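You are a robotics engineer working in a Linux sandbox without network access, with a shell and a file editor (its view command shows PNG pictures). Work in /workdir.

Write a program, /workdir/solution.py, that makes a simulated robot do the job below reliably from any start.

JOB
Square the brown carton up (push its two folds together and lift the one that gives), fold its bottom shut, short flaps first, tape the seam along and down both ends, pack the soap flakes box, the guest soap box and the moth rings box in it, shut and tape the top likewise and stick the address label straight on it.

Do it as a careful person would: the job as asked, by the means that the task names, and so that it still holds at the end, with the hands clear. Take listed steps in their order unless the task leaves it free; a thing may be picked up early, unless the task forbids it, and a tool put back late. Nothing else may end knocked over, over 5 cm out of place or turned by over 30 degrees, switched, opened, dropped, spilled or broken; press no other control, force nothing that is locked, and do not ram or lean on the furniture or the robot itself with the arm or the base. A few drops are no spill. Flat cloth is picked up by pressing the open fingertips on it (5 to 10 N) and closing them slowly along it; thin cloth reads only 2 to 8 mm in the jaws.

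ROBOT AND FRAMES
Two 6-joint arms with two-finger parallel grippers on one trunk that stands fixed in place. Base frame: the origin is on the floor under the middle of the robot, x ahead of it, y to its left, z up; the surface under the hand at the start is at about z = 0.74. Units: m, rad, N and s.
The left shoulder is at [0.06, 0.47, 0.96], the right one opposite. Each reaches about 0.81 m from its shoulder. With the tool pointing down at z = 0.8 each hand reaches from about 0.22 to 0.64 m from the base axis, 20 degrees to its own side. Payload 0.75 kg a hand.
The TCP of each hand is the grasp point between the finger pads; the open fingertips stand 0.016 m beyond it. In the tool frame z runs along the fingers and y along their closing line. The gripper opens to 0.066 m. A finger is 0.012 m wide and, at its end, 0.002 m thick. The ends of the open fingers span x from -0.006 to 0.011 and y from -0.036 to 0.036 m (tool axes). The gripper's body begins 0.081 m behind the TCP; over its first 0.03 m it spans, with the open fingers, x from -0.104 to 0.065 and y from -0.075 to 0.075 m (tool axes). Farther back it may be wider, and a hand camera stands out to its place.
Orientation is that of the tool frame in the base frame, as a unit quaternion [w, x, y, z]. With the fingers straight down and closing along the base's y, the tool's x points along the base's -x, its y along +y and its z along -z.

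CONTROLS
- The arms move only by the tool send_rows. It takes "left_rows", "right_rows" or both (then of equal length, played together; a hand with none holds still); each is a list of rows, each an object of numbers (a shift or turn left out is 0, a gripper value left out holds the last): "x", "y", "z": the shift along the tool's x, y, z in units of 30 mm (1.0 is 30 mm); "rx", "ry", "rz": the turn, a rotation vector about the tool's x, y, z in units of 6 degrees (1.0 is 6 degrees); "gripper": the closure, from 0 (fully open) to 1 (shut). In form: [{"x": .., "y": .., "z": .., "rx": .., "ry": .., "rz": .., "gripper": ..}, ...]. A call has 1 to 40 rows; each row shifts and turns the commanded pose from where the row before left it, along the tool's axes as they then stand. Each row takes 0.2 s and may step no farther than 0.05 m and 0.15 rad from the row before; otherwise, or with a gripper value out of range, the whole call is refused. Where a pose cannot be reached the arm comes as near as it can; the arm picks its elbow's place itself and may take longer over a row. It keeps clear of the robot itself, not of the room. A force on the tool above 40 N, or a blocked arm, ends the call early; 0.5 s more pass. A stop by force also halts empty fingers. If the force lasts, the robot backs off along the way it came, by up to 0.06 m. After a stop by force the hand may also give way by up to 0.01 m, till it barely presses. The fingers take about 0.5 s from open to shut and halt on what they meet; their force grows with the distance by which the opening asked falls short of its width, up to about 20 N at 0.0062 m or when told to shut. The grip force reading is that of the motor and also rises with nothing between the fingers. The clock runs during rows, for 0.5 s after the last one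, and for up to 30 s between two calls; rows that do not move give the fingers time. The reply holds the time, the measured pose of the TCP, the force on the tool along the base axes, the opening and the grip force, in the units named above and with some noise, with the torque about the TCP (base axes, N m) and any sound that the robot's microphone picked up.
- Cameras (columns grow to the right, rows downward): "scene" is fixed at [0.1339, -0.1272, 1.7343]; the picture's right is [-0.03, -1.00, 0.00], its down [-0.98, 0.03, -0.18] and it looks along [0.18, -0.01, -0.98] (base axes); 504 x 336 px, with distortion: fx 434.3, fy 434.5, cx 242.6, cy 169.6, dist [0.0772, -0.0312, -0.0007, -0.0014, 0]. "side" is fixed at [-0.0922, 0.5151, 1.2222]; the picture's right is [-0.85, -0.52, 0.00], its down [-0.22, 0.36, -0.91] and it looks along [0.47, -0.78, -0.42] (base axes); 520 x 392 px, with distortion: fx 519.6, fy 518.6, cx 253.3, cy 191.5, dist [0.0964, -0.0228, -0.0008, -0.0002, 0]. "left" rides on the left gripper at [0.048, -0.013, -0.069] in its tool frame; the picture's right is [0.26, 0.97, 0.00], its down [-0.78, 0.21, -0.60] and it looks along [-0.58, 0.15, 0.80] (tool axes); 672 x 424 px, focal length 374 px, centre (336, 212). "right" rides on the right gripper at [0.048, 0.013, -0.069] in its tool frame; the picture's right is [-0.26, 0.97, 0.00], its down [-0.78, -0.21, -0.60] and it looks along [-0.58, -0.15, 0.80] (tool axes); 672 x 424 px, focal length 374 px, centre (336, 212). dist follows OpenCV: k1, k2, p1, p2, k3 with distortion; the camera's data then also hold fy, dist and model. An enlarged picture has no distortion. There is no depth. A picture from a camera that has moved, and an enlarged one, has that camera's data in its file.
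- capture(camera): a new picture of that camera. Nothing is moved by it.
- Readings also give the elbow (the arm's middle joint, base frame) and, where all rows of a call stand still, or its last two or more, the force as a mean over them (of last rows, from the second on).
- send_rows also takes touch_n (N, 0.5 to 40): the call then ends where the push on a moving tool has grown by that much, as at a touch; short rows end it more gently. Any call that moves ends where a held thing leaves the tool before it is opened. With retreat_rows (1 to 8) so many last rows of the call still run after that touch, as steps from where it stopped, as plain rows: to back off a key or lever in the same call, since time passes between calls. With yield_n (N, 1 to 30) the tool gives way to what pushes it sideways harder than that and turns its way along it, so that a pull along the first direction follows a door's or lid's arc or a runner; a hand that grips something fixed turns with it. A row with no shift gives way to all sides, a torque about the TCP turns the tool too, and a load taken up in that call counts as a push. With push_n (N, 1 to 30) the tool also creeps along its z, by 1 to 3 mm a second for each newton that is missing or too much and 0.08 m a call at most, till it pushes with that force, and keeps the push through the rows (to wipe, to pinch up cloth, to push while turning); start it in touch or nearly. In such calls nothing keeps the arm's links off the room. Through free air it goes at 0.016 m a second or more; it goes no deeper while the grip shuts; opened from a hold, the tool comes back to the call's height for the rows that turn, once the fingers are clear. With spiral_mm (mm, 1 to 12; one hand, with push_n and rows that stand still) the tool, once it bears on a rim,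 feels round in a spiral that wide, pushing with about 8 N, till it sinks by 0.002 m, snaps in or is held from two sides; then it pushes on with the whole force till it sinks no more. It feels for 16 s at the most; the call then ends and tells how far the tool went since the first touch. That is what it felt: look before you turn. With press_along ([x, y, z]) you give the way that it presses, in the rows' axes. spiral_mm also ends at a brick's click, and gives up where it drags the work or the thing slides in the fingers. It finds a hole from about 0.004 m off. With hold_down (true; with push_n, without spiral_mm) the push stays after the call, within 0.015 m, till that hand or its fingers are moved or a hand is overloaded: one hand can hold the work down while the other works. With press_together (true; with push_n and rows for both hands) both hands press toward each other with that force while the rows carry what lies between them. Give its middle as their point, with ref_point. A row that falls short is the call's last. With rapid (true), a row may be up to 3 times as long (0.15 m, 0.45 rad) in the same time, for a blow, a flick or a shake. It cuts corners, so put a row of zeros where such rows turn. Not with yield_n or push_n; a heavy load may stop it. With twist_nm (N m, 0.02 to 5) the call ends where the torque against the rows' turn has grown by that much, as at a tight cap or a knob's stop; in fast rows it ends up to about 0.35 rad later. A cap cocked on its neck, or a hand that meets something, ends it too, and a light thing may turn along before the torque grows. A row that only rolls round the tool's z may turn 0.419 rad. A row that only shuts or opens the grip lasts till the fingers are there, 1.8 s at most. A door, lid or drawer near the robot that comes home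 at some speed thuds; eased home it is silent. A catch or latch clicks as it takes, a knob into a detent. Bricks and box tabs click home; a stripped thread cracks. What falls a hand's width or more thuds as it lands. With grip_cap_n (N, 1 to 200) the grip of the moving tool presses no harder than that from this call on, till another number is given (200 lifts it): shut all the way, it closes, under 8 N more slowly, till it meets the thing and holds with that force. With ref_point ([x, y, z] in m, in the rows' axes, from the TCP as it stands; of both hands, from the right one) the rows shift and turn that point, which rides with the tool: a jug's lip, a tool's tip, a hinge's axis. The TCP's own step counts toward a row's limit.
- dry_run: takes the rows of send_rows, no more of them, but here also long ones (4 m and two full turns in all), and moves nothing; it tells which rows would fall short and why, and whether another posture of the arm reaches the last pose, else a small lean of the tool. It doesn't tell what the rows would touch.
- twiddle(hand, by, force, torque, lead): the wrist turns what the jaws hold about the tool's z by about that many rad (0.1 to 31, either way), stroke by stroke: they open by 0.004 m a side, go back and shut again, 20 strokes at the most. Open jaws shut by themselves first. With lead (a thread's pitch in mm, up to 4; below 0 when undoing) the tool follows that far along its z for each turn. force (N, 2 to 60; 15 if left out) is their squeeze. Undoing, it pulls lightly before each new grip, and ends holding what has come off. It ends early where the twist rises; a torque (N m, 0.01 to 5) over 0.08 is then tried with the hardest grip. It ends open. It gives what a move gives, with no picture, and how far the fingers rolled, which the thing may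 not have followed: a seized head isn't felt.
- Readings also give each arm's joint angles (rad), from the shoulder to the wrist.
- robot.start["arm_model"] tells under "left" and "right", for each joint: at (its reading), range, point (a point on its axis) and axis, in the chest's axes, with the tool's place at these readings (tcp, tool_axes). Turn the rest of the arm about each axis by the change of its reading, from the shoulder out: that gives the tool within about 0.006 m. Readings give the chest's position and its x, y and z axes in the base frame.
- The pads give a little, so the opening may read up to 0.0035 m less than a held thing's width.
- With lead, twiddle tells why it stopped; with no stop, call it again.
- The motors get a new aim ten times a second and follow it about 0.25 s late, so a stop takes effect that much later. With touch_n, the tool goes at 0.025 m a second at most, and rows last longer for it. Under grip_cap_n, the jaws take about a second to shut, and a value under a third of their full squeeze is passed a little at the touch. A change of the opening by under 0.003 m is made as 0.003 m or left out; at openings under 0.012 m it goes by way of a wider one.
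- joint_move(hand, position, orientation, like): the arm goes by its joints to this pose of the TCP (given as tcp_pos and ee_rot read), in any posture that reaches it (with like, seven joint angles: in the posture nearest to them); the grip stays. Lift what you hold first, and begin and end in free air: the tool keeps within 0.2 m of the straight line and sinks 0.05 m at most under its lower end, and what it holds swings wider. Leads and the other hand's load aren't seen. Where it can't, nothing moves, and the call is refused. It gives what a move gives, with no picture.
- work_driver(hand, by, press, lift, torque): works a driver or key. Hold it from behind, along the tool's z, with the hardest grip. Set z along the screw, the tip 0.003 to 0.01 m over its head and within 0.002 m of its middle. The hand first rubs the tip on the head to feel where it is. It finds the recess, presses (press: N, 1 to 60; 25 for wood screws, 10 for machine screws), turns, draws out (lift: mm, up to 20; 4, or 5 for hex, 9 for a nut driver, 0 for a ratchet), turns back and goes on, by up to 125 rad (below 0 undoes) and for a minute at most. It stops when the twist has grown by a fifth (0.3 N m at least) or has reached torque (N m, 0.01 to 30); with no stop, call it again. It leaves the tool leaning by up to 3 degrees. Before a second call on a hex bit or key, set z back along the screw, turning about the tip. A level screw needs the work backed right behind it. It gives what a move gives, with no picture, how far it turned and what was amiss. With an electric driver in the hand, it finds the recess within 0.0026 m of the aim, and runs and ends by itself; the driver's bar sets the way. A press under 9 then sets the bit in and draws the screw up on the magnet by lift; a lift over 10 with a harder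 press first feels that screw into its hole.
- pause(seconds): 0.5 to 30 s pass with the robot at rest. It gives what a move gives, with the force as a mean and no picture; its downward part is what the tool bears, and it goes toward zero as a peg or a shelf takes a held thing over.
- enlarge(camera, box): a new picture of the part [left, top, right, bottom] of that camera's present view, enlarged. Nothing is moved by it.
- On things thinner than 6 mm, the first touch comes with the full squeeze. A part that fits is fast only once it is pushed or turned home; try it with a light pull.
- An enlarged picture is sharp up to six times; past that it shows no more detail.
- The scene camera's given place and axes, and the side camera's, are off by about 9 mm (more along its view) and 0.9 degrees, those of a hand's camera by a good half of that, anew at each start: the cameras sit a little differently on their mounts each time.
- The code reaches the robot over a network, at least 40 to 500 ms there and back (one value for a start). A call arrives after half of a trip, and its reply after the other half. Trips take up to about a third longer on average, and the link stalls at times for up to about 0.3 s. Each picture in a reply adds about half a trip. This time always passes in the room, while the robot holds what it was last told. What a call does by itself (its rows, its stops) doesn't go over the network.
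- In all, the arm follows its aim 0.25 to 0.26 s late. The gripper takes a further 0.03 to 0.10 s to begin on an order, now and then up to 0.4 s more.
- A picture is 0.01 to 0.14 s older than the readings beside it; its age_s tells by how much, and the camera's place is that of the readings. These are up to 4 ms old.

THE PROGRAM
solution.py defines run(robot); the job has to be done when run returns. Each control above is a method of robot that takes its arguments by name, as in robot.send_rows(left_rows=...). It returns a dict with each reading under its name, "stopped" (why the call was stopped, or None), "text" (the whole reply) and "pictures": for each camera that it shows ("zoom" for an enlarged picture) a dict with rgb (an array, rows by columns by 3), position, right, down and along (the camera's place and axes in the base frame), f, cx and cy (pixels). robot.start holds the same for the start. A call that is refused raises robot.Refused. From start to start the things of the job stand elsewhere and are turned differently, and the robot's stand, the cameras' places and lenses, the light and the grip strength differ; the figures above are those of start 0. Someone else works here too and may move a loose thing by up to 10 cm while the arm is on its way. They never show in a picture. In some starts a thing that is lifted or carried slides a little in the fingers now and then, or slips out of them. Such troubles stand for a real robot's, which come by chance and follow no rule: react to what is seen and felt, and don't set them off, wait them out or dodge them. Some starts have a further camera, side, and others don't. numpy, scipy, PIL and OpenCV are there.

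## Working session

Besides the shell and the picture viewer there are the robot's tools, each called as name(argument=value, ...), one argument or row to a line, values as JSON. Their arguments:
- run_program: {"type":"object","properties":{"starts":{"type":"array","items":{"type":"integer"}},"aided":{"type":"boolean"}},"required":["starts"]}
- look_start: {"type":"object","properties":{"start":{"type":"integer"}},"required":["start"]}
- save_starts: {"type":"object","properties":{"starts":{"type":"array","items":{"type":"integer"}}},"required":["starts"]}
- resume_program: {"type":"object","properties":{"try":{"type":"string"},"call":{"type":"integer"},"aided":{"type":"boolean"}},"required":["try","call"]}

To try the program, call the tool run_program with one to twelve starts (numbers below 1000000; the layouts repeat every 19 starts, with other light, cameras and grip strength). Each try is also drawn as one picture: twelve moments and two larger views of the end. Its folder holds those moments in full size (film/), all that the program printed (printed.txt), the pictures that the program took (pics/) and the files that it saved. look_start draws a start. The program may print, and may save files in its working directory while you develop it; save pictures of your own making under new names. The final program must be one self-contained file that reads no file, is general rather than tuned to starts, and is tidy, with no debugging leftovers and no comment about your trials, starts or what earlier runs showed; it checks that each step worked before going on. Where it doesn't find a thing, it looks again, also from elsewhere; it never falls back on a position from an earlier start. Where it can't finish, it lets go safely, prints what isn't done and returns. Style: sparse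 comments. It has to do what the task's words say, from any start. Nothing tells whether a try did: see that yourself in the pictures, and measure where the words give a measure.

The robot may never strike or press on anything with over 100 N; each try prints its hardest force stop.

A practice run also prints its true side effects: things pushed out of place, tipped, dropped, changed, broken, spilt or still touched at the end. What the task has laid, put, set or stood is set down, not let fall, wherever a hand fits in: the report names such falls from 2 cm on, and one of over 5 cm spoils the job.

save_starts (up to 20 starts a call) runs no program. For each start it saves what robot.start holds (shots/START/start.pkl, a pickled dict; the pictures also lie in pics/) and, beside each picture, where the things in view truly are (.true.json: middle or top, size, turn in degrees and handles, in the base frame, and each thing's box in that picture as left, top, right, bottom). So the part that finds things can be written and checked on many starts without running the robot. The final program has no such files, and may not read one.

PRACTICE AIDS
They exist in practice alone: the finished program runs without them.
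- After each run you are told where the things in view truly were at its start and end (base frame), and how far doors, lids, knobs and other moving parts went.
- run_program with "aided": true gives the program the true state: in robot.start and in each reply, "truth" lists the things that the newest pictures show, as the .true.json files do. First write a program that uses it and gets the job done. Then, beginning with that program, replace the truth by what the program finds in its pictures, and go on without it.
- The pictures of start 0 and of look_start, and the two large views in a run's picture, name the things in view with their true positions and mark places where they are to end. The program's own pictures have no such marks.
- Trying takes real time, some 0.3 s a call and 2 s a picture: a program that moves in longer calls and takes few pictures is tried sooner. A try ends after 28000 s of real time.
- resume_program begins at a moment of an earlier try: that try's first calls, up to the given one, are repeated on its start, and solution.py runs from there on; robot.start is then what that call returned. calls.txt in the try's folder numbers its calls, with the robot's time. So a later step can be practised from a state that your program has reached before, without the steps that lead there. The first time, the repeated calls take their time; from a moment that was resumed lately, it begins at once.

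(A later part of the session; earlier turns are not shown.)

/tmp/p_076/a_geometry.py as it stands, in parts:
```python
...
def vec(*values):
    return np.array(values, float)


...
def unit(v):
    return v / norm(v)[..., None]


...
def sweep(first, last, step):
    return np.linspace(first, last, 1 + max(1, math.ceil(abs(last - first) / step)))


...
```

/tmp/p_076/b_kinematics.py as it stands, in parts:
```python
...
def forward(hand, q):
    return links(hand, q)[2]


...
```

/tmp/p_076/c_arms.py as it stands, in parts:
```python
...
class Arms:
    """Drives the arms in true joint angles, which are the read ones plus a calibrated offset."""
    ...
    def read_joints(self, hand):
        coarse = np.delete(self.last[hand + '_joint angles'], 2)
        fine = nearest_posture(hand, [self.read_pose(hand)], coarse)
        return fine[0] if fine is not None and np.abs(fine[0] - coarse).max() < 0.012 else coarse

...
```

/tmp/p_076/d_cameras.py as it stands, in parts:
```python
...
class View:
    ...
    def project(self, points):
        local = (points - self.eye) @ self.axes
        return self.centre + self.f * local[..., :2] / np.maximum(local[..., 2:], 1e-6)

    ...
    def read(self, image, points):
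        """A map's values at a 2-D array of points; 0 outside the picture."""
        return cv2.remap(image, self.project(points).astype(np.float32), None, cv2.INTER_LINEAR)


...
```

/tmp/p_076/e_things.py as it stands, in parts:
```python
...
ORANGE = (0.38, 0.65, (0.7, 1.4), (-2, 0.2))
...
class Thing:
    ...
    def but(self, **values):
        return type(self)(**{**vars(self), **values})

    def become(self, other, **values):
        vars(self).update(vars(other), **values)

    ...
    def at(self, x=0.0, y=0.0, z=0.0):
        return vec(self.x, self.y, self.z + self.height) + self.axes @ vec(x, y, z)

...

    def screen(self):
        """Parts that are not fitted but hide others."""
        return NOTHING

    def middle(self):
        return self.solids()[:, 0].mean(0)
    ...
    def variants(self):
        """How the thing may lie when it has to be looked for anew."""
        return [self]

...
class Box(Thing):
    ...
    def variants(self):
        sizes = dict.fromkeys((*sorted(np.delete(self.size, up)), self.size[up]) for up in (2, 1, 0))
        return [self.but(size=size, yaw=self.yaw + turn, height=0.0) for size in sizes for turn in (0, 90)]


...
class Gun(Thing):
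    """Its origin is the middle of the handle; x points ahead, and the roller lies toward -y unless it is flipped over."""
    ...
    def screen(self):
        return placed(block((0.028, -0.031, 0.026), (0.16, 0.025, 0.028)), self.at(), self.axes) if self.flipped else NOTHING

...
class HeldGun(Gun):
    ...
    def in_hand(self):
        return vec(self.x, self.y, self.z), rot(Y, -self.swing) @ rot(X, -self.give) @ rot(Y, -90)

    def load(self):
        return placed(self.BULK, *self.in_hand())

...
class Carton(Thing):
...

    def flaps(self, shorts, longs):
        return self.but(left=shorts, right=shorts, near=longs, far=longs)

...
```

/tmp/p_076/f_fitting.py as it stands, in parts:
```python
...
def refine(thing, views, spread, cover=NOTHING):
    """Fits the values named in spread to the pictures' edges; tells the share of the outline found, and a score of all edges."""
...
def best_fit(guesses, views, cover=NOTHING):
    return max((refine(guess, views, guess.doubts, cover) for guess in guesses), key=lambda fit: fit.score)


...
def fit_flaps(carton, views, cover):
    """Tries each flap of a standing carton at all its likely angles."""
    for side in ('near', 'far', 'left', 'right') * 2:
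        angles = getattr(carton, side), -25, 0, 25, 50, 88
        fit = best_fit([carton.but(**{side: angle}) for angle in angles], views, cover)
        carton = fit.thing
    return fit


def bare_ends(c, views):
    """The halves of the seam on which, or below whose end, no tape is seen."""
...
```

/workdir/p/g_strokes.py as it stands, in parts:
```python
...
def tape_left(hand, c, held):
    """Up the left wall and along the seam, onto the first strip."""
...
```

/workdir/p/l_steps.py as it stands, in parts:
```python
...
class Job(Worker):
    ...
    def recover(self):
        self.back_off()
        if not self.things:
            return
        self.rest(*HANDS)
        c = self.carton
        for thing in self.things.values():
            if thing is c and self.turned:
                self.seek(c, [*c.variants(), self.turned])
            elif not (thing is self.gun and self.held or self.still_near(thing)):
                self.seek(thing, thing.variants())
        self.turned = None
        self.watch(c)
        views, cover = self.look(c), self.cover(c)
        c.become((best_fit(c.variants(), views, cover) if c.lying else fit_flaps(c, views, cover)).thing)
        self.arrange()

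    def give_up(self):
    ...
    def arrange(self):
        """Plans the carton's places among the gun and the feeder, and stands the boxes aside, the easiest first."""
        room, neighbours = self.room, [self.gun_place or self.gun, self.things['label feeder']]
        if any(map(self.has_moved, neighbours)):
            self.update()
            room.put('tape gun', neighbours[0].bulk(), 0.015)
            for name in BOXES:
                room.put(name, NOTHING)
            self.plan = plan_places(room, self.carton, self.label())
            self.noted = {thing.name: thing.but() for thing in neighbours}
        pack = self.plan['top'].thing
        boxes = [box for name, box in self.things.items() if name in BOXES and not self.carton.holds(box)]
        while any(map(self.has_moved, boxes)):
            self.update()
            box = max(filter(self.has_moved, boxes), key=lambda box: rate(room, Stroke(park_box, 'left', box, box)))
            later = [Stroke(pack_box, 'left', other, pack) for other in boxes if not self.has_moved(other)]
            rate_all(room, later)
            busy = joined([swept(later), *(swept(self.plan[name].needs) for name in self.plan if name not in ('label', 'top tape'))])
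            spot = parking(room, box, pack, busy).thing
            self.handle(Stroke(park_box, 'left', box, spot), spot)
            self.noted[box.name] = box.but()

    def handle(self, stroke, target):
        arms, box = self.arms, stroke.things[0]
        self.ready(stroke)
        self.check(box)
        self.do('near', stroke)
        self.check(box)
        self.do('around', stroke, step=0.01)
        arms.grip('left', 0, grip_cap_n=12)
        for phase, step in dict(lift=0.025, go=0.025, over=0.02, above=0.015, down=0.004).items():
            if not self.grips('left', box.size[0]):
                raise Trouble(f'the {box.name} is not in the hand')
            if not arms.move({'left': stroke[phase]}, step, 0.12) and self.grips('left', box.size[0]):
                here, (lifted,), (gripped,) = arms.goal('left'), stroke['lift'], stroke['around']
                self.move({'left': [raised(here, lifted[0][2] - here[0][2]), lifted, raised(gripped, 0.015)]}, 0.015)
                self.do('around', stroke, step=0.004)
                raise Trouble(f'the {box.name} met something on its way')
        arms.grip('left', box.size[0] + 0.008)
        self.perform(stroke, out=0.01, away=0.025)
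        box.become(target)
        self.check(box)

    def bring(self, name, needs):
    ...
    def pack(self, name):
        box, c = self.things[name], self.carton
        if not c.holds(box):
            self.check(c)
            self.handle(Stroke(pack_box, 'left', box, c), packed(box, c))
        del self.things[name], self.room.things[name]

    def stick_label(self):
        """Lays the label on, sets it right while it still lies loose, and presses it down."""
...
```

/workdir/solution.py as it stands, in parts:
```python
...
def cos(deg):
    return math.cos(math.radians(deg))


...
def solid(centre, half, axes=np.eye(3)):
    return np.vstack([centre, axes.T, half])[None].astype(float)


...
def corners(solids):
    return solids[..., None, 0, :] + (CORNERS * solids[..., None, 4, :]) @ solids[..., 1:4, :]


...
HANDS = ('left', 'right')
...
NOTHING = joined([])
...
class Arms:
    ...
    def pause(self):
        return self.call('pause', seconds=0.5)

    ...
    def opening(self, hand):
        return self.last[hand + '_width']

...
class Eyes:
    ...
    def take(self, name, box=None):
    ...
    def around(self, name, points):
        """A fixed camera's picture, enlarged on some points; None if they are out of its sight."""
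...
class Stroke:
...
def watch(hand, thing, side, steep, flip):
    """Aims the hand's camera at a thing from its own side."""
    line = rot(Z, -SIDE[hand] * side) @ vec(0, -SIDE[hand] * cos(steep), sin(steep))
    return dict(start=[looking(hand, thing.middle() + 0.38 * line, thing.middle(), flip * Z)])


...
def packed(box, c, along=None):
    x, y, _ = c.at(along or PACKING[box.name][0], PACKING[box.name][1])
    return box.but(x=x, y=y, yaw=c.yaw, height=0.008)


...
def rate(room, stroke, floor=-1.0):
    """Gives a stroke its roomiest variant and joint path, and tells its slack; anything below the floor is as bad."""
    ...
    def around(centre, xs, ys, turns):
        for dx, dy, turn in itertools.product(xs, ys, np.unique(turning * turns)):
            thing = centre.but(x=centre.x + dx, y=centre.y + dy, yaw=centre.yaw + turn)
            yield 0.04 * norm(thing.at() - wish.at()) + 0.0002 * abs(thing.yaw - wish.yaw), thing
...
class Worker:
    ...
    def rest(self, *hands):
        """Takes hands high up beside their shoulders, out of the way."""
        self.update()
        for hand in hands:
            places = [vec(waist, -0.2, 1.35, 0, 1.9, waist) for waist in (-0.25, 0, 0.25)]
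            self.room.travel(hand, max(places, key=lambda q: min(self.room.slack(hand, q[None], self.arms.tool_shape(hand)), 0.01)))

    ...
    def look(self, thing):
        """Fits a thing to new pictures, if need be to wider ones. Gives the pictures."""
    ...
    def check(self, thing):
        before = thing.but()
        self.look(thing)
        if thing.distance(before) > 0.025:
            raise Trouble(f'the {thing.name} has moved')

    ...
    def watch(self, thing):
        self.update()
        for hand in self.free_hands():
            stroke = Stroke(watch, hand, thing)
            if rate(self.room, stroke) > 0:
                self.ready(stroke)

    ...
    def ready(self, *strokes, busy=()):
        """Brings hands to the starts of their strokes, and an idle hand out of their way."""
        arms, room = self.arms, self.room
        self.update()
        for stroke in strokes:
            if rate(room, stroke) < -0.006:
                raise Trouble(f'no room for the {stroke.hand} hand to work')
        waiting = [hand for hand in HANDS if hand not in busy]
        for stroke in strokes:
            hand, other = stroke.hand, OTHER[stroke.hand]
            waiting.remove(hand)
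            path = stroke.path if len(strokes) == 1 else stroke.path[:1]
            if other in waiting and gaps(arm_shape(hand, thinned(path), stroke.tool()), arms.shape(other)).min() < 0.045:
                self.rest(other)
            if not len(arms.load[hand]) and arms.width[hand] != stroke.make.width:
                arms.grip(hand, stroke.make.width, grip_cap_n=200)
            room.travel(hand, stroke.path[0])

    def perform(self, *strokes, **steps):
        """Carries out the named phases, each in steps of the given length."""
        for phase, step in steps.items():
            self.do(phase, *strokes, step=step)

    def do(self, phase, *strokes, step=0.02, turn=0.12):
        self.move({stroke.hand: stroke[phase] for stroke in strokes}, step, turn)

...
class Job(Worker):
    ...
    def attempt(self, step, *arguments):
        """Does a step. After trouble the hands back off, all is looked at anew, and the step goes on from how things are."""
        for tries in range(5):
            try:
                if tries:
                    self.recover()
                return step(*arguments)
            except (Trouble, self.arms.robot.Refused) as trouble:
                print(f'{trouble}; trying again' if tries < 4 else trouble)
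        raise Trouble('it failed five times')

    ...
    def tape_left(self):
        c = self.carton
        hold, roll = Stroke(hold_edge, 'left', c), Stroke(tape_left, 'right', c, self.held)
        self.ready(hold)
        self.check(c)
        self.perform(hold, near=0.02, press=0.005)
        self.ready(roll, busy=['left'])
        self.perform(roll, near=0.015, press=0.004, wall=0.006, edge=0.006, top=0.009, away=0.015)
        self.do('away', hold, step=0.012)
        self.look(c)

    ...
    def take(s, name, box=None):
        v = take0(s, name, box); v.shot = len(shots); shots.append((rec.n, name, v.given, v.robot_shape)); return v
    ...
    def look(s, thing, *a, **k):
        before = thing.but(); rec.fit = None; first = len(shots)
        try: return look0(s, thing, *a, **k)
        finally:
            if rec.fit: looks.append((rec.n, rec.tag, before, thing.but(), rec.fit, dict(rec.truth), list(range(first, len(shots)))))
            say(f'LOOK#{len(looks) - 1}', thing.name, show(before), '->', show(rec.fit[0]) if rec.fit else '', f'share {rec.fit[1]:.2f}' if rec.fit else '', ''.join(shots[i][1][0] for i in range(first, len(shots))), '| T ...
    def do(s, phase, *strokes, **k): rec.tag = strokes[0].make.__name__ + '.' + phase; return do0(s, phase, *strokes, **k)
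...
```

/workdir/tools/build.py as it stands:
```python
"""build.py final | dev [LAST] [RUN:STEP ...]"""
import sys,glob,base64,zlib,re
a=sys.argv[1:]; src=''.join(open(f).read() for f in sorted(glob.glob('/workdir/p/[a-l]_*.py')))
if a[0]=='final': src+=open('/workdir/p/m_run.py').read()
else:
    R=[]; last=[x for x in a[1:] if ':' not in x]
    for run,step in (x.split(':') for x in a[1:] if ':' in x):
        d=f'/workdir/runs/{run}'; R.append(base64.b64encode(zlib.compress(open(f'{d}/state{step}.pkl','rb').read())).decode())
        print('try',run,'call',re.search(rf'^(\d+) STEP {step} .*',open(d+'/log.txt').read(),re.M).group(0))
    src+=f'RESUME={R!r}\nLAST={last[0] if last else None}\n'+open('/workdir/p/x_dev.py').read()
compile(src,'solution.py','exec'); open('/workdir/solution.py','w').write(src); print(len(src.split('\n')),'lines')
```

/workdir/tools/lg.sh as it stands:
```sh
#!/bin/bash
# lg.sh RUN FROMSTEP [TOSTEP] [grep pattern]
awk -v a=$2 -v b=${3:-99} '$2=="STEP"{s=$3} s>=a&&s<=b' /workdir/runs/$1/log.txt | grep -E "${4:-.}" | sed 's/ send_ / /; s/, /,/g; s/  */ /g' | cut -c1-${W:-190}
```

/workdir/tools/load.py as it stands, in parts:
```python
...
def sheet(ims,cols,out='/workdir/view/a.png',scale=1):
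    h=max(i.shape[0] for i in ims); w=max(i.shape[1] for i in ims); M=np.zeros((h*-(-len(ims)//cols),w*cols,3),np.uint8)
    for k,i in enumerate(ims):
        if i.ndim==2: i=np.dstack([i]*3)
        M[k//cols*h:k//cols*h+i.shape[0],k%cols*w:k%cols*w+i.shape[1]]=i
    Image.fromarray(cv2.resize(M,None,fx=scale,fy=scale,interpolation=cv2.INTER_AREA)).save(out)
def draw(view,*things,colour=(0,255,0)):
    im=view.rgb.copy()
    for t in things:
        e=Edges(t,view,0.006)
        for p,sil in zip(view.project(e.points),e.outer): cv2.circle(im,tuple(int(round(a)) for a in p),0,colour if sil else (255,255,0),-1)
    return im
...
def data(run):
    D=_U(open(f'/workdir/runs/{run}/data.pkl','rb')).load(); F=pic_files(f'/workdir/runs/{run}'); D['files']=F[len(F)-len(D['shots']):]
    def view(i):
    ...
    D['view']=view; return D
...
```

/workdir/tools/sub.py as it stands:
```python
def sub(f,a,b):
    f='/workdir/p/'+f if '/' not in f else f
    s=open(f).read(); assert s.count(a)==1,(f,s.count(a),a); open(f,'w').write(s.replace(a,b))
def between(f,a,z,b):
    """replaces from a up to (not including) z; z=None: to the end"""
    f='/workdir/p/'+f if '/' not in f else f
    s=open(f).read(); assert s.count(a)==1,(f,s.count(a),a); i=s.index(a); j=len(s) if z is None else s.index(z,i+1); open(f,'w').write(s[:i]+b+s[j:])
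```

```bash
cd /workdir && cat > /tmp/t6.py <<'EOF'
exec(open('/workdir/tools/load.py').read())
ims=[]
for run,call in (('078_start12',868),('078_start11',400)):
    D=data(run); k=max(i for i,l in enumerate(D['looks']) if l[0]<=call); _,tag,before,c,fit,truth,ids=D['looks'][k]
    V=[D['view'](i) for i in ids]; print(run,k,[v.name for v in V],bare_ends(c,V))
    for v in V[:2]:
        im=v.rgb.copy(); sign=-1
        lane = [(x, 0.002, Z) for x in sweep(0, 0.096, 0.008)] + [(0.1085, -z, sign * c.ex) for z in sweep(0.008, 0.036, 0.007)]
        points = np.array([[c.at(sign * x, y, z) for y in (-0.012, 0.012, -0.045, 0.045)] for x, z, _ in lane])
        tint = v.read(cv2.blur(v.tints, (3, 3)), points)[..., :2] @ unit(vec(*ORANGE[:2])); print(v.name,(tint[:, :2].min(1) - tint[:, 2:].mean(1)).round(2))
        for p in v.project(points.reshape(-1,3)): cv2.circle(im,tuple(int(a) for a in p),1,(0,255,0),-1)
        ims.append(im)
sheet(ims,2,scale=.75)
EOF
OMP_NUM_THREADS=1 python /tmp/t6.py 2>&1 | cut -c1-220 | tail -30;  W=150 tools/lg.sh 078_start12 12 12 'GUN|tape_left|hold_edge.press' | grep -v ' to ' | sed -n 3,13p
```

```text
078_start12 94 ['scene', 'left', 'right'] ['left']
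scene [ 0.49  0.5   0.49  0.48  0.44  0.46  0.45  0.42  0.45  0.43  0.45  0.34  0.01  0.01  0.   -0.    0.01  0.  ]
left [ 0.65  0.67  0.63  0.63  0.61  0.61  0.6   0.58  0.58  0.55  0.53  0.27 -0.01 -0.   -0.01 -0.01 -0.01 -0.01]
078_start11 35 ['scene', 'left', 'right'] ['left']
scene [ 0.59  0.58  0.78 -0.08 -0.17 -0.19 -0.19 -0.2  -0.19 -0.16 -0.13 -0.12  0.03  0.24  0.21  0.2   0.2   0.21]
left [ 0.6   0.57  0.55  0.54  0.55  0.49  0.49  0.47  0.46  0.45  0.44  0.41  0.42 -0.02 -0.02 -0.02 -0.03 -0.02]
834 hold_edge.press L[-2,2,18] w66.0
835 READY tape_left right {} 15
836 tape_left.near R[-8,-9,-8] w21.8
837 tape_left.press R[-9,-6,-12] w22.8
838 tape_left.wall R[6,15,-2] w22.8
839 tape_left.edge R[-11,-10,-12] w22.6
840 tape_left.top R[7,6,6] w22.8 heard: rip,rip,rip
841 tape_left.away R[0,0,-9] w21.6 heard: snap
852 GUN#92 0.4,0.0,23.0 swing 0.9 share 0.45 | T (array([-4., 3.,20.]),0.0)
901 GUN#98 -0.5,0.0,21.0 swing 6.6 share 0.44 | T (array([-2., 3.,14.]),4.0)
908 hold_edge.press L[0,0,17] w66.0
```

View /workdir/view/a.png

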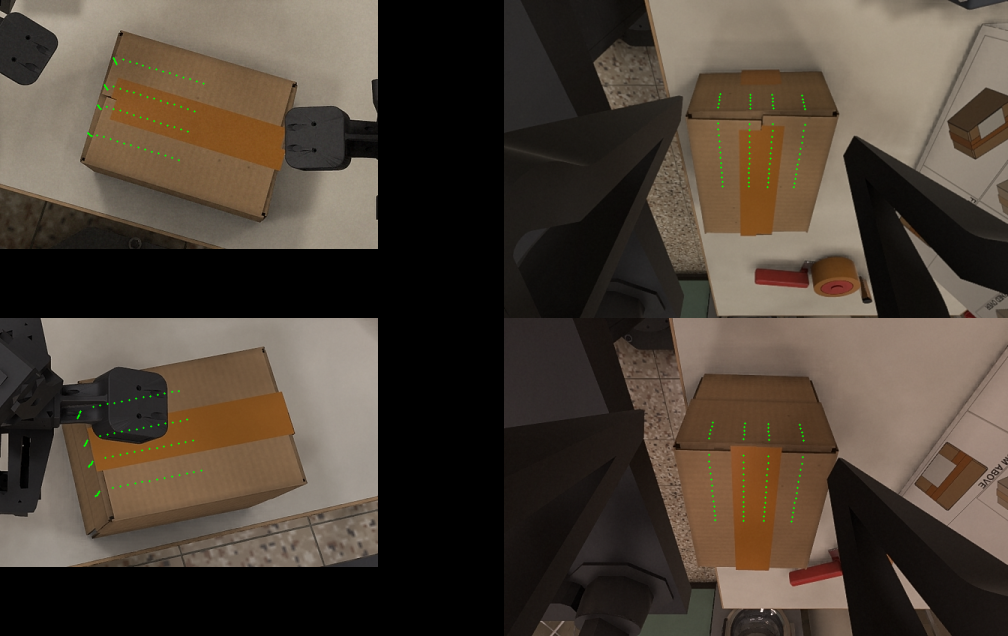

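```bash
cd /workdir && cat > /tmp/t7.py <<'EOF'
exec(open('/workdir/tools/load.py').read())
for run in sys.argv[1:]:
    D=data(run); L=D['looks']; T=D['trace']
    for j,(n,tag,k,r,heard) in enumerate(T):
        if tag=='tape_left.press':
            held=[l for l in L if l[0]<n and isinstance(l[3],HeldGun)][-1][3]; c=[l for l in L if l[0]<n and isinstance(l[3],Carton)][-1][3]; c2=[l for l in L if l[0]>n and isinstance(l[3],Carton)][0][3]
            out=[]
            for n2,tag2,k2,r2,h2 in T[j:j+3]:
                A=Arms.__new__(Arms); A.last=r2; p,R=forward('right',A.read_joints('right')+D['fix']['right'][6:]); o,Q=held.in_hand()
                rol=(p+R@(o+Q@Gun.ROLLER)-c.at())@c.axes*1e3; ax=R@Q[:,0]@c.axes
                out.append('%s(%.0f,%.0f,%.0f l%.0f Fy%.0f w%.1f r%d)'%(tag2[10],rol[0]+120.5,rol[1],rol[2],math.degrees(math.atan2(-ax[0],-ax[2])),r2['right_wrist_force'][1],r2['right_width']*1e3,''.join(h2).count('rip')))
            print(run[9:],n,'z%.0f s%.0f'%(held.z*1e3,held.swing),*out,'moved',((c2.at()-c.at())@c.axes*1e3).round()[:2],'%.0f'%(c2.yaw-c.yaw))
EOF
OMP_NUM_THREADS=1 python /tmp/t7.py 078_start{1,2,3,5,6,7,8,10,11,12} 2>&1 | cut -c1-220 | tail -30
```

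```text
1 373 z30 s-8 p(31,-8,-38 l11 Fy-0 w22.7 r1) w(31,-11,-8 l15 Fy13 w23.0 r0) e(37,-3,2 l15 Fy2 w22.7 r1) moved [-0. -1.] 0
1 680 z23 s-10 p(30,-11,-35 l11 Fy-3 w22.7 r1) w(31,-14,-5 l15 Fy14 w23.0 r1) e(36,-5,5 l15 Fy-8 w22.7 r0) moved [-0. -1.] -0
2 363 z13 s3 p(30,-8,-37 l11 Fy10 w22.8 r1) w(31,-10,-6 l15 Fy20 w22.8 r1) e(34,-4,6 l15 Fy-7 w22.8 r0) moved [40. -5.] -3
2 692 z13 s4 p(29,-9,-34 l11 Fy5 w23.0 r1) w(29,-12,-9 l15 Fy18 w23.0 r0) e(36,-2,5 l15 Fy2 w22.8 r0) moved [-0. -2.] -0
3 396 z20 s-1 p(29,-8,-36 l11 Fy-3 w23.0 r1) w(31,-8,-4 l15 Fy13 w23.0 r2) e(36,-3,4 l15 Fy-8 w22.8 r0) moved [-0. -3.] -1
3 862 z16 s-1 p(28,-9,-37 l11 Fy-2 w23.0 r1) w(31,-13,-4 l15 Fy11 w23.0 r0) e(35,-4,4 l15 Fy2 w22.8 r0) moved [-2. -1.] 0
5 364 z16 s-1 p(33,-8,-37 l11 Fy-3 w22.9 r1) w(34,-9,-9 l15 Fy18 w22.9 r1) e(39,-3,4 l14 Fy-1 w22.7 r0) moved [ 5. -2.] -1
5 729 z18 s-1 p(28,-12,-34 l11 Fy-3 w22.9 r1) w(35,-8,-1 l15 Fy12 w22.9 r1) e(39,-4,6 l14 Fy-9 w22.4 r0) moved [ 3. -1.] -1
6 360 z10 s6 p(27,-6,-39 l11 Fy1 w22.8 r1) w(30,-6,-10 l15 Fy10 w22.8 r1) e(33,-2,3 l15 Fy-9 w22.8 r0) moved [ 0. -4.] -1
6 676 z15 s2 p(27,-8,-37 l11 Fy4 w22.8 r1) w(31,-6,-1 l16 Fy15 w22.8 r1) e(33,-5,3 l15 Fy-7 w22.8 r0) moved [-1. -2.] -0
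7 374 z18 s-6 p(30,-9,-40 l11 Fy-3 w23.1 r1) w(33,-10,-9 l15 Fy18 w23.1 r2) e(37,-5,2 l14 Fy-7 w23.0 r0) moved [ 3. -3.] -1
7 664 z17 s-2 p(29,-12,-36 l11 Fy-3 w23.1 r1) w(30,-17,-8 l15 Fy19 w23.1 r0) e(34,-6,4 l15 Fy-8 w23.0 r0) moved [-0. -1.] -0
8 416 z18 s-4 p(32,-8,-37 l11 Fy-6 w22.9 r1) w(34,-6,-4 l15 Fy13 w22.7 r1) e(36,-4,4 l15 Fy-10 w22.4 r1) moved [ 5. -3.] -1
8 711 z17 s-5 p(28,-10,-38 l11 Fy-3 w22.9 r1) w(32,-9,-3 l16 Fy13 w22.9 r1) e(36,-6,1 l15 Fy-7 w22.7 r0) moved [-0. -1.] -0
10 409 z17 s1 p(34,-8,-37 l11 Fy-5 w22.9 r1) w(35,-10,-8 l14 Fy18 w22.9 r0) e(37,-4,3 l15 Fy2 w22.6 r0) moved [ 5. -2.] -1
10 705 z11 s-1 p(30,-7,-36 l11 Fy-2 w22.9 r1) w(31,-15,-9 l15 Fy13 w22.9 r0) e(33,-5,6 l15 Fy-7 w22.9 r1) moved [36. -3.] -2
11 369 z15 s0 p(29,-7,-38 l11 Fy-2 w22.9 r0) w(33,-7,-4 l15 Fy7 w22.9 r0) e(37,-2,3 l14 Fy-11 w22.6 r0) moved [ 3. -3.] -1
11 471 z9 s-1 p(30,-7,-38 l11 Fy-2 w22.9 r1) w(31,-9,-8 l15 Fy12 w22.9 r1) e(36,-3,4 l15 Fy-8 w22.7 r0) moved [ 3. -6.] -2
12 371 z22 s3 p(28,-9,-37 l11 Fy3 w22.8 r1) w(35,-6,-5 l15 Fy7 w22.8 r1) e(37,-3,5 l15 Fy-9 w22.4 r0) moved [ 4. -3.] -1
12 837 z21 s1 p(30,-10,-38 l11 Fy-6 w22.8 r0) w(31,-12,-8 l15 Fy15 w22.8 r0) e(36,-6,3 l15 Fy-10 w22.6 r0) moved [ 0. -1.] -0
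12 911 z21 s7 p(30,-7,-37 l11 Fy-1 w23.0 r0) w(35,-6,-3 l15 Fy14 w22.8 r0) e(37,-2,3 l15 Fy-7 w22.4 r0) moved [-0.  0.] 0
12 985 z20 s7 p(29,-7,-36 l11 Fy-3 w23.0 r0) w(35,-8,-2 l15 Fy15 w22.8 r0) e(37,-2,4 l15 Fy-10 w22.4 r0) moved [-0.  0.] 0
12 1059 z21 s7 p(29,-8,-34 l11 Fy-4 w22.8 r0) w(36,-8,-1 l15 Fy14 w22.8 r0) e(38,-1,5 l15 Fy-10 w22.4 r0) moved [-1.  0.] 0
12 1133 z19 s7 p(29,-6,-34 l11 Fy-5 w23.0 r0) w(34,-6,-3 l15 Fy14 w22.8 r0) e(39,0,4 l15 Fy-11 w22.4 r0) moved [-0. -0.] 0
```

```bash
cd /workdir && cat > /tmp/e6.py <<'EOF'
exec(open('/workdir/tools/sub.py').read())
between('g_strokes.py',"def tape_left(hand, c, held):","LABEL_SIDE =",'''def tape_left(hand, c, held, lean=10, press=0.018):
    """Up the left wall and along the seam, onto the first strip."""
    pose = functools.partial(rolling, c, held)
    return dict(start=[pose(0.06, 0.06, 33, 90, 0, 0)],
                near=[pose(-0.135, 0.035, 26, 0, 0, 0), pose(-0.118, -0.04, lean + 1, 0, 0, 0, -5)],
                press=[pose(-0.108, -0.04, lean, 0, press, skew=-5)],
                wall=[pose(-0.108, z, np.interp(z, [-0.04, 0], [lean, lean + 5]), 0, press, skew=-5) for z in sweep(-0.04, 0, 0.005)],
                edge=[pose(-0.108, 0.0015, np.interp(facing, [0, 90], [lean + 5, 21]), facing, 0.018 - 0.008 * facing / 90,
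                           skew=-5 * cos(facing)) for facing in sweep(11, 90, 12)],
                top=[pose(x, 0.0015, np.interp(x, [-0.108, 0], [21, 30]), 90, 0.012) for x in sweep(-0.1, 0, 0.01)],
                away=[pose(0.1, 0.08, 40, 90, 0, 0)])


''')
EOF
python /tmp/e6.py; python tools/build.py dev 13 078_start12:12; python - <<'EOF'
s=open('/workdir/solution.py').read()
a="        self.perform(roll, near=0.015, press=0.004, wall=0.006, edge=0.006, top=0.009, away=0.015)\n"
assert a in s
s=s.replace(a,'''        roll.variant = dict(lean=16); self.do('near', roll, step=0.015); self.arms.heard = ''
        for lean, press in ((16, .018), (16, .026), (13, .018), (10, .018), (7, .018), (7, .026)):
            roll.variant = dict(lean=lean, press=press); self.do('press', roll, step=0.004); print(lean, press, self.arms.heard, self.arms.opening('right'))
            self.arms.pause(); self.eyes.take('left'); self.eyes.around('scene', corners(solid(c.at(-.11), (.05, .05, .05))))
            if 'side' in self.eyes.fixed: self.eyes.around('side', corners(solid(c.at(-.11), (.05, .05, .05))))
            if 'rip' in self.arms.heard: break
        self.perform(roll, wall=0.006, edge=0.006, top=0.009, away=0.015)
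''').replace("for tries in range(5):","for tries in range(1):").replace("rate(room, stroke) < -0.006","rate(room, stroke) < -0.02")
open('/workdir/solution.py','w').write(s)
EOF
W=170 tools/lg.sh 078_start12 11 11 'LOOK|NOTE|STOP|fold|span' | grep -v ' to ' | head -24
```

```text
try 078_start12 call 763 STEP 12 tape the top clock 1482 real 2368
2571 lines
601 STEP 11 fold the top shut clock 1127 real 1949
606 LOOK#63 carton 333,-3,-89.4 w93 n-21 r-25 f-22 l-27 -> 333,-2,-89.1 w92 n-21 r-24 f-22 l-26 share 0.74 s | T [0.417,0.002,0.79] -89.0 t90 w88/88 F-21 R-24 B-20 L-26
615 LOOK#64 carton 339,-9,-90.0 w93 n-21 r-25 f-22 l-27 -> 337,-5,-90.3 w92 n-22 r-24 f-22 l-26 share 0.74 s | T [0.422,-0.003,0.79] -90.0 t90 w88/88 F-21 R-24 B-20 L-26
617 READY hold_short left {'sign': 1} 15 span_shorts right {} 15
621 LOOK#65 carton 337,-5,-90.3 w92 n-22 r-24 f-22 l-26 -> 337,-7,-89.6 w91 n-20 r-24 f-22 l-27 share 0.74 slr | T [0.422,-0.003,0.79] -90.0 t90 w88/88 F-21 R-24 B-20 L-2
624 hold_short.fold L[-2,3,7] w66.0 R[1,-2,5] w66.0
628 LOOK#66 carton 337,-7,-89.6 w90 n-20 r90 f-22 l90 -> 340,-15,-89.9 w91 n-20 r90 f-22 l88 share 0.83 slr | T [0.426,-0.012,0.79] -90.0 t90 w88/88 F-21 R88 B-20 L82
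629 span_shorts.span R[-8,-15,3] w64.8
637 LOOK#67 carton 340,-15,-89.9 w91 n-20 r90 f-22 l88 -> 335,-12,-89.4 w93 n-15 r84 f-28 l87 share 0.83 sr | T [0.426,-0.008,0.79] -89.0 t90 w88/88 F-21 R91 B-20 L89
641 pinch_long.fold L[-3,5,3] w3.4
650 LOOK#68 carton 335,-12,-89.4 w93 n36 r84 f-28 l87 -> 336,-9,-87.1 w93 n38 r81 f-22 l89 share 0.85 slr | T [0.421,-0.002,0.79] -87.0 t90 w88/88 F-21 R92 B38 L88
652 hold_long.fold L[-4,2,11] w66.0
653 span_shorts.away R[8,7,1] w65.8
659 LOOK#69 carton 336,-9,-87.1 w93 n90 r81 f-22 l89 -> 336,-12,-87.2 w93 n90 r81 f-22 l89 share 0.95 slr | T [0.422,-0.002,0.79] -87.0 t90 w88/? F-21 R90 B90 L90
661 push_long.fold R[5,-2,6] w0.0
671 LOOK#70 carton 336,-12,-87.2 w93 n50 r87 f45 l87 -> 336,-10,-87.1 w92 n53 r82 f43 l82 share 0.95 slr | T [0.42,-0.002,0.79] -87.0 t90 w88/88 F43 R89 B53 L88
686 LOOK#71 carton 335,-10,-87.3 w94 n53 r55 f43 l88 -> 336,-11,-87.0 w92 n53 r60 f43 l87 share 0.91 slr | T [0.42,-0.002,0.79] -87.0 t90 w88/88 F43 R89 B53 L88
690 LOOK#72 carton 336,-11,-87.1 w92 n53 r57 f43 l88 -> 335,-11,-87.2 w92 n53 r59 f43 l86 share 0.89 s | T [0.42,-0.002,0.79] -87.0 t90 w88/88 F43 R89 B53 L88
700 LOOK#73 carton 339,-9,-90.0 w92 n53 r57 f43 l88 -> 339,-7,-90.8 w92 n52 r56 f43 l86 share 0.87 sl | T [0.424,-0.004,0.79] -91.0 t90 w88/88 F43 R89 B52 L88
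702 READY hold_short left {'sign': 1} 15 span_shorts right {} 15
706 LOOK#74 carton 339,-7,-90.8 w92 n52 r56 f43 l86 -> 339,-7,-90.7 w92 n53 r60 f43 l85 share 0.86 slr | T [0.424,-0.004,0.79] -91.0 t90 w88/88 F43 R89 B52 L88
709 hold_short.fold L[-6,7,9] w66.0
713 LOOK#75 carton 339,-7,-90.7 w88 n53 r60 f43 l90 -> 339,-8,-90.9 w92 n53 r58 f44 l91 share 0.78 slr | T [0.424,-0.005,0.79] -91.0 t90 w88/88 F90 R90 B52 L90
714 span_shorts.half R[-8,-9,0] w65.6
```

```bash
cd /workdir && cat > /tmp/t8.py <<'EOF'
exec(open('/workdir/tools/load.py').read())
ims=[]
for run,call,side,true in (('078_start11',689,'left',-26),('078_start12',671,'right',89)):
    D=data(run); k=max(i for i,l in enumerate(D['looks']) if l[0]<=call and isinstance(l[3],Carton)); _,tag,before,c,fit,truth,ids=D['looks'][k]
    V=[D['view'](i) for i in ids]; print(run,k,[v.name for v in V]); cover=fit[4]
    for a in (-25,0,25,50,88):
        f=refine(c.but(**{side:a}),V,c.doubts,cover); print(a,round(getattr(f.thing,side)),'%.2f %.0f'%f[1:],[(v.name[0],'%.2f %.0f'%refine(f.thing,[v],dict(x=.001),cover)[1:]) for v in V])
    if run[-1]=='1': ims+=[draw(v,c.but(**{side:true})) for v in V[:2]]
sheet(ims,2,scale=.75)
EOF
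OMP_NUM_THREADS=1 python /tmp/t8.py 2>&1 | cut -c1-160 | tail -30
```

```text
078_start11 67 ['scene', 'left', 'right']
-25 -27 0.68 76 [('s', '0.74 45'), ('l', '0.70 28'), ('r', '0.53 3')]
0 4 0.70 63 [('s', '0.70 36'), ('l', '0.81 36'), ('r', '0.49 -18')]
25 25 0.68 68 [('s', '0.70 33'), ('l', '0.83 45'), ('r', '0.49 -16')]
50 54 0.74 90 [('s', '0.73 26'), ('l', '0.82 58'), ('r', '0.55 10')]
88 81 0.69 80 [('s', '0.71 36'), ('l', '0.77 35'), ('r', '0.42 -5')]
078_start12 70 ['scene', 'left', 'right']
-25 -27 0.78 110 [('s', '0.73 48'), ('l', '0.77 22'), ('r', '0.78 40')]
0 -3 0.87 116 [('s', '0.93 68'), ('l', '0.73 11'), ('r', '0.90 28')]
25 32 0.86 110 [('s', '0.91 50'), ('l', '0.80 30'), ('r', '0.84 32')]
50 57 0.94 180 [('s', '0.95 58'), ('l', '0.94 62'), ('r', '0.90 56')]
88 89 0.95 184 [('s', '0.95 64'), ('l', '0.94 66'), ('r', '0.88 51')]
```

View /workdir/view/a.png

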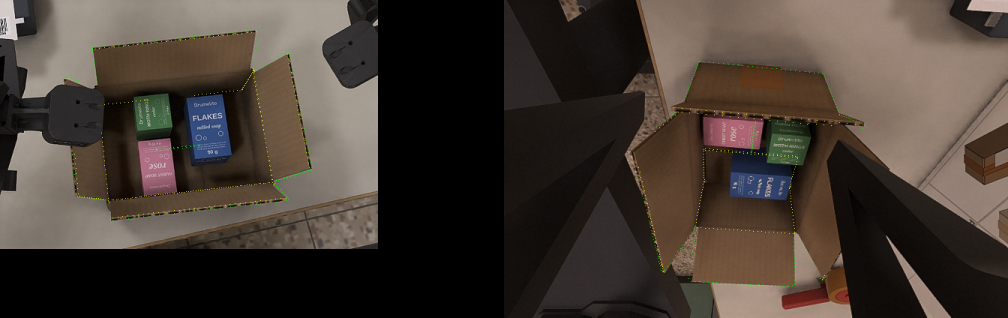

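resume_program(
  try="078_start12",
  call=763,
  aided=true,
)

```text
start 12: the program ran to its end; ended at 1600 s after 78 calls; force stops 0; side effects: none; picture: runs/079_start12/film.png
truly, at the start (base frame, m): brown carton middle [0.477, -0.179, 0.742], turned -82.0 degrees; soap flakes box middle [0.41, 0.114, 0.77], turned -94.0 degrees; brown carton inside top [0.435, -0.185, 0.818], turned -82.0 degrees; guest soap box middle [0.448, 0.23, 0.76], turned -92.0 degrees; moth rings box middle [0.322, 0.153, 0.771], turned -96.0 degrees; address label middle [0.553, 0.154, 0.815], turned -76.0 degrees; brown carton left bottom flap middle [0.391, -0.161, 0.748], turned to 0.0 degrees (shut 90.0, open 0.0); label feeder middle [0.578, 0.16, 0.777], turned -76.0 degrees; brown carton front bottom flap middle [0.391, -0.192, 0.742], turned to 0.0 degrees (shut 90.0, open 0.0); brown carton left wall middle [0.472, -0.15, 0.748], turned to 2.0 degrees (shut 90.0, open 0.0); brown carton back bottom flap middle [0.413, -0.34, 0.751], turned to 0.0 degrees (shut 90.0, open 0.0); brown carton left top flap middle [0.554, -0.138, 0.748], turned to 0.0 degrees (shut 90.0, open 0.0); brown carton right bottom flap middle [0.421, -0.369, 0.744], turned to -0.0 degrees (shut 90.0, open 0.0); brown carton front top flap middle [0.562, -0.167, 0.742], turned to 0.0 degrees (shut 90.0, open 0.0); brown carton back wall middle [0.498, -0.328, 0.751], turned to 178.0 degrees (shut 90.0, open 0.0)
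truly, at the end (base frame, m): brown carton middle [0.44, -0.107, 0.79], turned -91.0 degrees; soap flakes box middle [0.377, -0.147, 0.777], turned -90.0 degrees; guest soap box middle [0.334, -0.072, 0.767], turned -91.0 degrees; moth rings box middle [0.406, -0.074, 0.778], turned 89.0 degrees; address label middle [0.553, 0.154, 0.815], turned -76.0 degrees; brown carton left top flap middle [0.366, -0.04, 0.835], turned to 88.7 degrees (shut 90.0, open 0.0); brown carton right top flap middle [0.361, -0.178, 0.835], turned to 88.7 degrees (shut 90.0, open 0.0); brown carton left wall middle [0.364, -0.002, 0.79], turned to 87.6 degrees (shut 90.0, open 0.0); brown carton right wall middle [0.363, -0.216, 0.79], turned to 87.6 degrees (shut 90.0, open 0.0); brown carton back top flap middle [0.317, -0.112, 0.861], turned to 52.5 degrees (shut 90.0, open 0.0); brown carton front top flap middle [0.41, -0.106, 0.861], turned to 52.4 degrees (shut 90.0, open 0.0); brown carton left bottom flap middle [0.366, -0.04, 0.745], turned to 89.7 degrees (shut 90.0, open 0.0); brown carton back wall middle [0.287, -0.111, 0.79], turned to 92.4 degrees (shut 90.0, open 0.0); brown carton front bottom flap middle [0.402, -0.106, 0.742], turned to 90.0 degrees (shut 90.0, open 0.0); label feeder middle [0.578, 0.16, 0.777], turned -76.0 degrees; red tape gun middle [0.516, -0.512, 0.769], turned -10.0 degrees
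truly, parts that move: brown carton left bottom flap turns from 90 (shut) to 0 (open) degrees: 0 at the start, 0 to 92.1 on the way, 89.7 at the end; brown carton front bottom flap turns from 90 (shut) to 0 (open) degrees: 0 at the start, -6.2 to 90.3 on the way, 90 at the end; brown carton left wall turns from 90 (shut) to 0 (open) degrees: 2 at the start, 2 to 92.7 on the way, 87.6 at the end; brown carton back bottom flap turns from 90 (shut) to 0 (open) degrees: 0 at the start, -5.1 to 90.3 on the way, 90 at the end; brown carton left top flap turns from 90 (shut) to 0 (open) degrees: 0 at the start, -55.5 to 90 on the way, 88.7 at the end; brown carton right bottom flap turns from 90 (shut) to 0 (open) degrees: -0 at the start, -0 to 92.3 on the way, 89.7 at the end; brown carton front top flap turns from 90 (shut) to 0 (open) degrees: 0 at the start, -46.2 to 90.3 on the way, 52.4 at the end; brown carton back wall turns from 90 (shut) to 0 (open) degrees: 178 at the start, 87.3 to 178 on the way, 92.4 at the end
836 carry.away the carton does not come to its place; trying again
12 tape the top: Trouble('it failed five times') | call 841 real 114
```

```bash
cd /workdir && sed -i 's/def tape_left(hand, c, held, lean=10,/def tape_left(hand, c, held, lean=16,/' solution.py && cat > /tmp/e7.py <<'EOF'
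exec(open('/workdir/tools/sub.py').read())
sub('e_things.py',"    def flaps(self, shorts, longs):\n","""    def screen(self):
        return solid(self.at(z=-0.065), (0.104, 0.074, 0.03), self.axes) if self.legs else NOTHING

    def flaps(self, shorts, longs):
""")
sub('f_fitting.py',"""        angles = getattr(carton, side), -25, 0, 25, 50, 88
""","""        beneath = side in HANDS and max(carton.near, carton.far) > 30
        angles = (-25, 0, 88) if beneath else (getattr(carton, side), -25, 0, 25, 50, 88)
""")
sub('l_steps.py',"""        self.watch(c)
        views, cover = self.look(c), self.cover(c)
        c.become((best_fit(c.variants(), views, cover) if c.lying else fit_flaps(c, views, cover)).thing)
        self.arrange()
""","""        self.inspect()
        self.arrange()

    def inspect(self):
        \"\"\"Finds how the carton's walls and flaps stand, from above and from both sides.\"\"\"
        c = self.carton
        self.rest(*HANDS)
        views, cover = self.look(c), self.cover(c)
        self.watch(c)
        views += self.look(c)
        c.become((best_fit(c.variants(), views, cover) if c.lying else fit_flaps(c, views, cover)).thing)
""")
sub('l_steps.py',"""        self.watch(c)
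        c.become(fit_flaps(c, self.look(c), self.cover(c)).thing)
""","""        self.inspect()
""")
sub('l_steps.py',"""        box.become(target)
        self.check(box)
""","""        box.become(target)
""")
sub('l_steps.py',"""spot), spot)
            self.noted""","""spot), spot)
            self.check(box)
            self.noted""")
sub('l_steps.py',"""packed(box, c))
""","""packed(box, c))
            self.rest('left')
            self.check(box)
""")
EOF
python /tmp/e7.py; OMP_NUM_THREADS=1 python /tmp/t8.py 2>&1 | cut -c1-160 | head -6
```

```text
078_start11 67 ['scene', 'left', 'right']
-25 -27 0.78 126 [('s', '0.86 56'), ('l', '0.81 45'), ('r', '0.70 36')]
0 3 0.79 118 [('s', '0.83 54'), ('l', '0.81 40'), ('r', '0.63 11')]
25 25 0.79 112 [('s', '0.82 46'), ('l', '0.82 44'), ('r', '0.62 12')]
50 54 0.84 130 [('s', '0.88 37'), ('l', '0.82 56'), ('r', '0.77 32')]
88 82 0.77 118 [('s', '0.82 41'), ('l', '0.79 36'), ('r', '0.53 21')]
```

resume_program(
  try="078_start12",
  call=763,
  aided=true,
)

```text
start 12: the program ran to its end; ended at 1677 s after 116 calls; force stops 0; side effects: none; picture: runs/080_start12/film.png
truly, at the start (base frame, m): brown carton middle [0.477, -0.179, 0.742], turned -82.0 degrees; soap flakes box middle [0.41, 0.114, 0.77], turned -94.0 degrees; brown carton inside top [0.435, -0.185, 0.818], turned -82.0 degrees; guest soap box middle [0.448, 0.23, 0.76], turned -92.0 degrees; moth rings box middle [0.322, 0.153, 0.771], turned -96.0 degrees; address label middle [0.553, 0.154, 0.815], turned -76.0 degrees; brown carton left bottom flap middle [0.391, -0.161, 0.748], turned to 0.0 degrees (shut 90.0, open 0.0); label feeder middle [0.578, 0.16, 0.777], turned -76.0 degrees; brown carton front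 bottom flap middle [0.391, -0.192, 0.742], turned to 0.0 degrees (shut 90.0, open 0.0); brown carton left wall middle [0.472, -0.15, 0.748], turned to 2.0 degrees (shut 90.0, open 0.0); brown carton back bottom flap middle [0.413, -0.34, 0.751], turned to 0.0 degrees (shut 90.0, open 0.0); brown carton left top flap middle [0.554, -0.138, 0.748], turned to 0.0 degrees (shut 90.0, open 0.0); brown carton right bottom flap middle [0.421, -0.369, 0.744], turned to -0.0 degrees (shut 90.0, open 0.0); brown carton front top flap middle [0.562, -0.167, 0.742], turned to 0.0 degrees (shut 90.0, open 0.0); brown carton back wall middle [0.498, -0.328, 0.751], turned to 178.0 degrees (shut 90.0, open 0.0)
truly, at the end (base frame, m): brown carton middle [0.44, -0.104, 0.79], turned -91.0 degrees; address label middle [0.553, 0.154, 0.815], turned -76.0 degrees; brown carton right top flap middle [0.361, -0.175, 0.834], turned to 90.0 degrees (shut 90.0, open 0.0); brown carton left top flap middle [0.366, -0.038, 0.834], turned to 90.0 degrees (shut 90.0, open 0.0); brown carton right wall middle [0.362, -0.213, 0.79], turned to 87.5 degrees (shut 90.0, open 0.0); brown carton left wall middle [0.365, 0.001, 0.79], turned to 87.5 degrees (shut 90.0, open 0.0); brown carton back top flap middle [0.325, -0.109, 0.838], turned to 90.3 degrees (shut 90.0, open 0.0); brown carton front top flap middle [0.402, -0.104, 0.838], turned to 90.2 degrees (shut 90.0, open 0.0); brown carton back wall middle [0.287, -0.108, 0.79], turned to 92.5 degrees (shut 90.0, open 0.0); label feeder middle [0.578, 0.16, 0.777], turned -76.0 degrees; red tape gun middle [0.516, -0.509, 0.769], turned -10.0 degrees; carton leaflet middle [0.724, -0.145, 0.873], turned -87.0 degrees
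truly, parts that move: brown carton left bottom flap turns from 90 (shut) to 0 (open) degrees: 0 at the start, 0 to 89.7 on the way, 89.7 at the end; brown carton front bottom flap turns from 90 (shut) to 0 (open) degrees: 0 at the start, 0 to 90 on the way, 90 at the end; brown carton left wall turns from 90 (shut) to 0 (open) degrees: 2 at the start, 2 to 87.6 on the way, 87.5 at the end; brown carton back bottom flap turns from 90 (shut) to 0 (open) degrees: 0 at the start, 0 to 0 on the way, 0 at the end; brown carton left top flap turns from 90 (shut) to 0 (open) degrees: 0 at the start, 0 to 90 on the way, 90 at the end; brown carton right bottom flap turns from 90 (shut) to 0 (open) degrees: -0 at the start, -0 to 89.7 on the way, 89.7 at the end; brown carton front top flap turns from 90 (shut) to 0 (open) degrees: 0 at the start, 0 to 90.2 on the way, 90.2 at the end; brown carton back wall turns from 90 (shut) to 0 (open) degrees: 178 at the start, 92.4 to 178 on the way, 92.5 at the end
839 tape_left.press 16 0.018 heard: rip 0.0228
874 to watch tape is missing on the left; trying again
12 tape the top: Trouble('it failed five times') | call 879 real 234
```

```bash
cd /workdir && W=150 tools/lg.sh 080_start12 12 12 'GUN|tape_left|hold_edge.press|tape_right' | grep -v ' to ' | tail -14; cat > /tmp/t9.py <<'EOF'
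exec(open('/workdir/tools/load.py').read())
D=data('080_start12'); idx=[i for i,s in enumerate(D['shots']) if 838<=s[0]<=843]; ids=D['looks'][-1][6]
sheet([D['view'](i).rgb for i in idx[:3]+ids[1:2]],2,scale=.8)
EOF
python /tmp/t9.py
```

```text
816 tape_right.edge R[5,-12,-9] w22.6
817 tape_right.edge R[-4,-5,0] w22.8 heard: rip,snap,rip
818 tape_right.away R[-1,-1,-8] w22.8 heard: snap
829 GUN#8 0.0,0.0,19.9 swing 1.4 share 0.44 | T (array([-3., 3.,15.]),2.8)
836 hold_edge.press L[0,2,18] w66.0
837 READY tape_left right {} 15
838 tape_left.near R[-7,-8,-8] w21.8
839 tape_left.press R[-5,-2,-8] w22.8 heard: rip
839 NOTE tape_left.press 16 0.018 heard: rip 0.0228
844 tape_left.wall R[7,16,1] w22.8
845 tape_left.edge R[-7,-7,-9] w22.8
846 tape_left.top R[7,5,6] w22.8 heard: snap,rip,rip,rip
847 tape_left.away R[0,1,-9] w21.6 heard: snap
858 GUN#11 0.9,0.0,20.2 swing 1.7 share 0.42 | T (array([-3., 3.,18.]),1.6)
```

View /workdir/view/a.png

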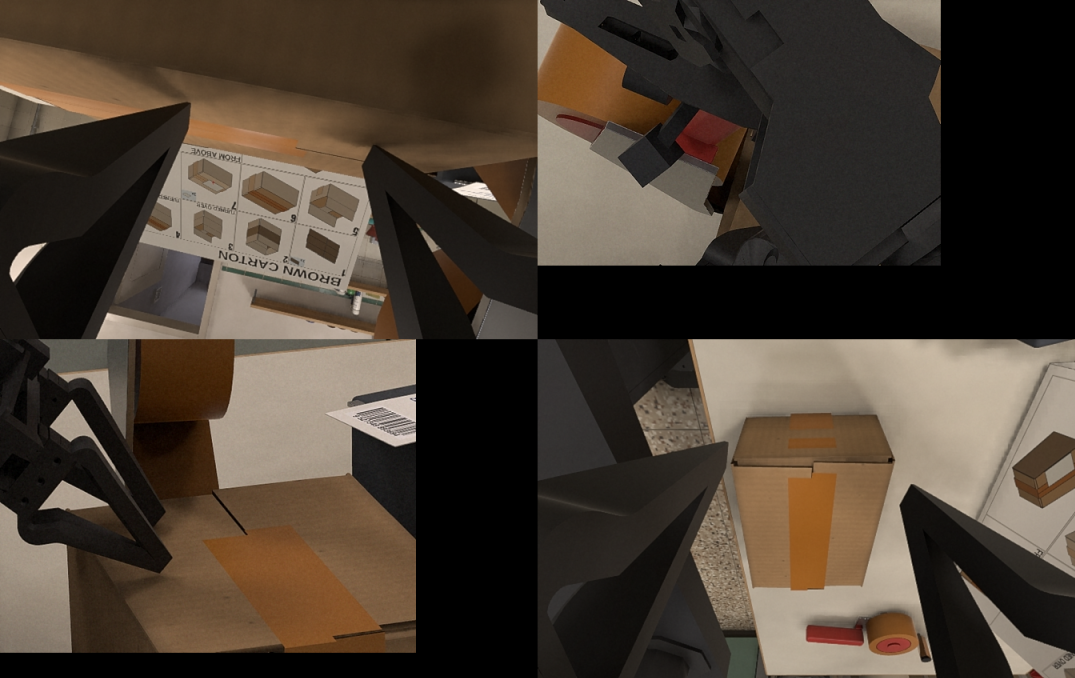

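```bash
cd /workdir && for s in 1 2 3 5 6 7 8 10 11 12; do echo -n "$s: "; W=300 tools/lg.sh 078_start$s 5 5 'LOOK.* carton|READY (carry|drag|hold_end|hold_edge)' | head -8 | sed -E 's/.*READY (\w+).*/\1/; s/.*-> [^ ]+ (w[0-9]+) .*\| T .* (w[0-9?]+)\/.*/\1:\2/' | tr '\n' ' '; echo; done
```

```text
1: carry w88:w87 w90:w90 hold_end w90:w90 w90:w90 w90:w90 hold_edge 
2: carry w87:w87 w89:w90 hold_end w89:w90 w90:w90 w90:w90 hold_edge 
3: carry w88:w87 w89:w88 hold_end w89:w88 w88:w88 w88:w88 hold_edge 
5: carry w87:w87 w89:w90 hold_end w90:w90 w90:w90 w90:w90 hold_edge 
6: carry w89:w87 w87:w87 hold_end w87:w87 w87:w87 w87:w87 hold_edge 
7: carry w88:w87 w87:w88 hold_end w87:w88 w87:w87 w87:w87 hold_edge 
8: carry w88:w87 w89:w90 hold_end w89:w90 w90:w90 w90:w90 hold_edge 
10: carry w87:w87 w88:w89 hold_end w89:w89 w89:w89 w89:w89 hold_edge 
11: carry w86:w87 w89:w90 hold_end w90:w90 w90:w90 w90:w90 hold_edge 
12: carry w88:w87 w89:w88 hold_end w88:w88 w88:w88 w88:w88 hold_edge 
```

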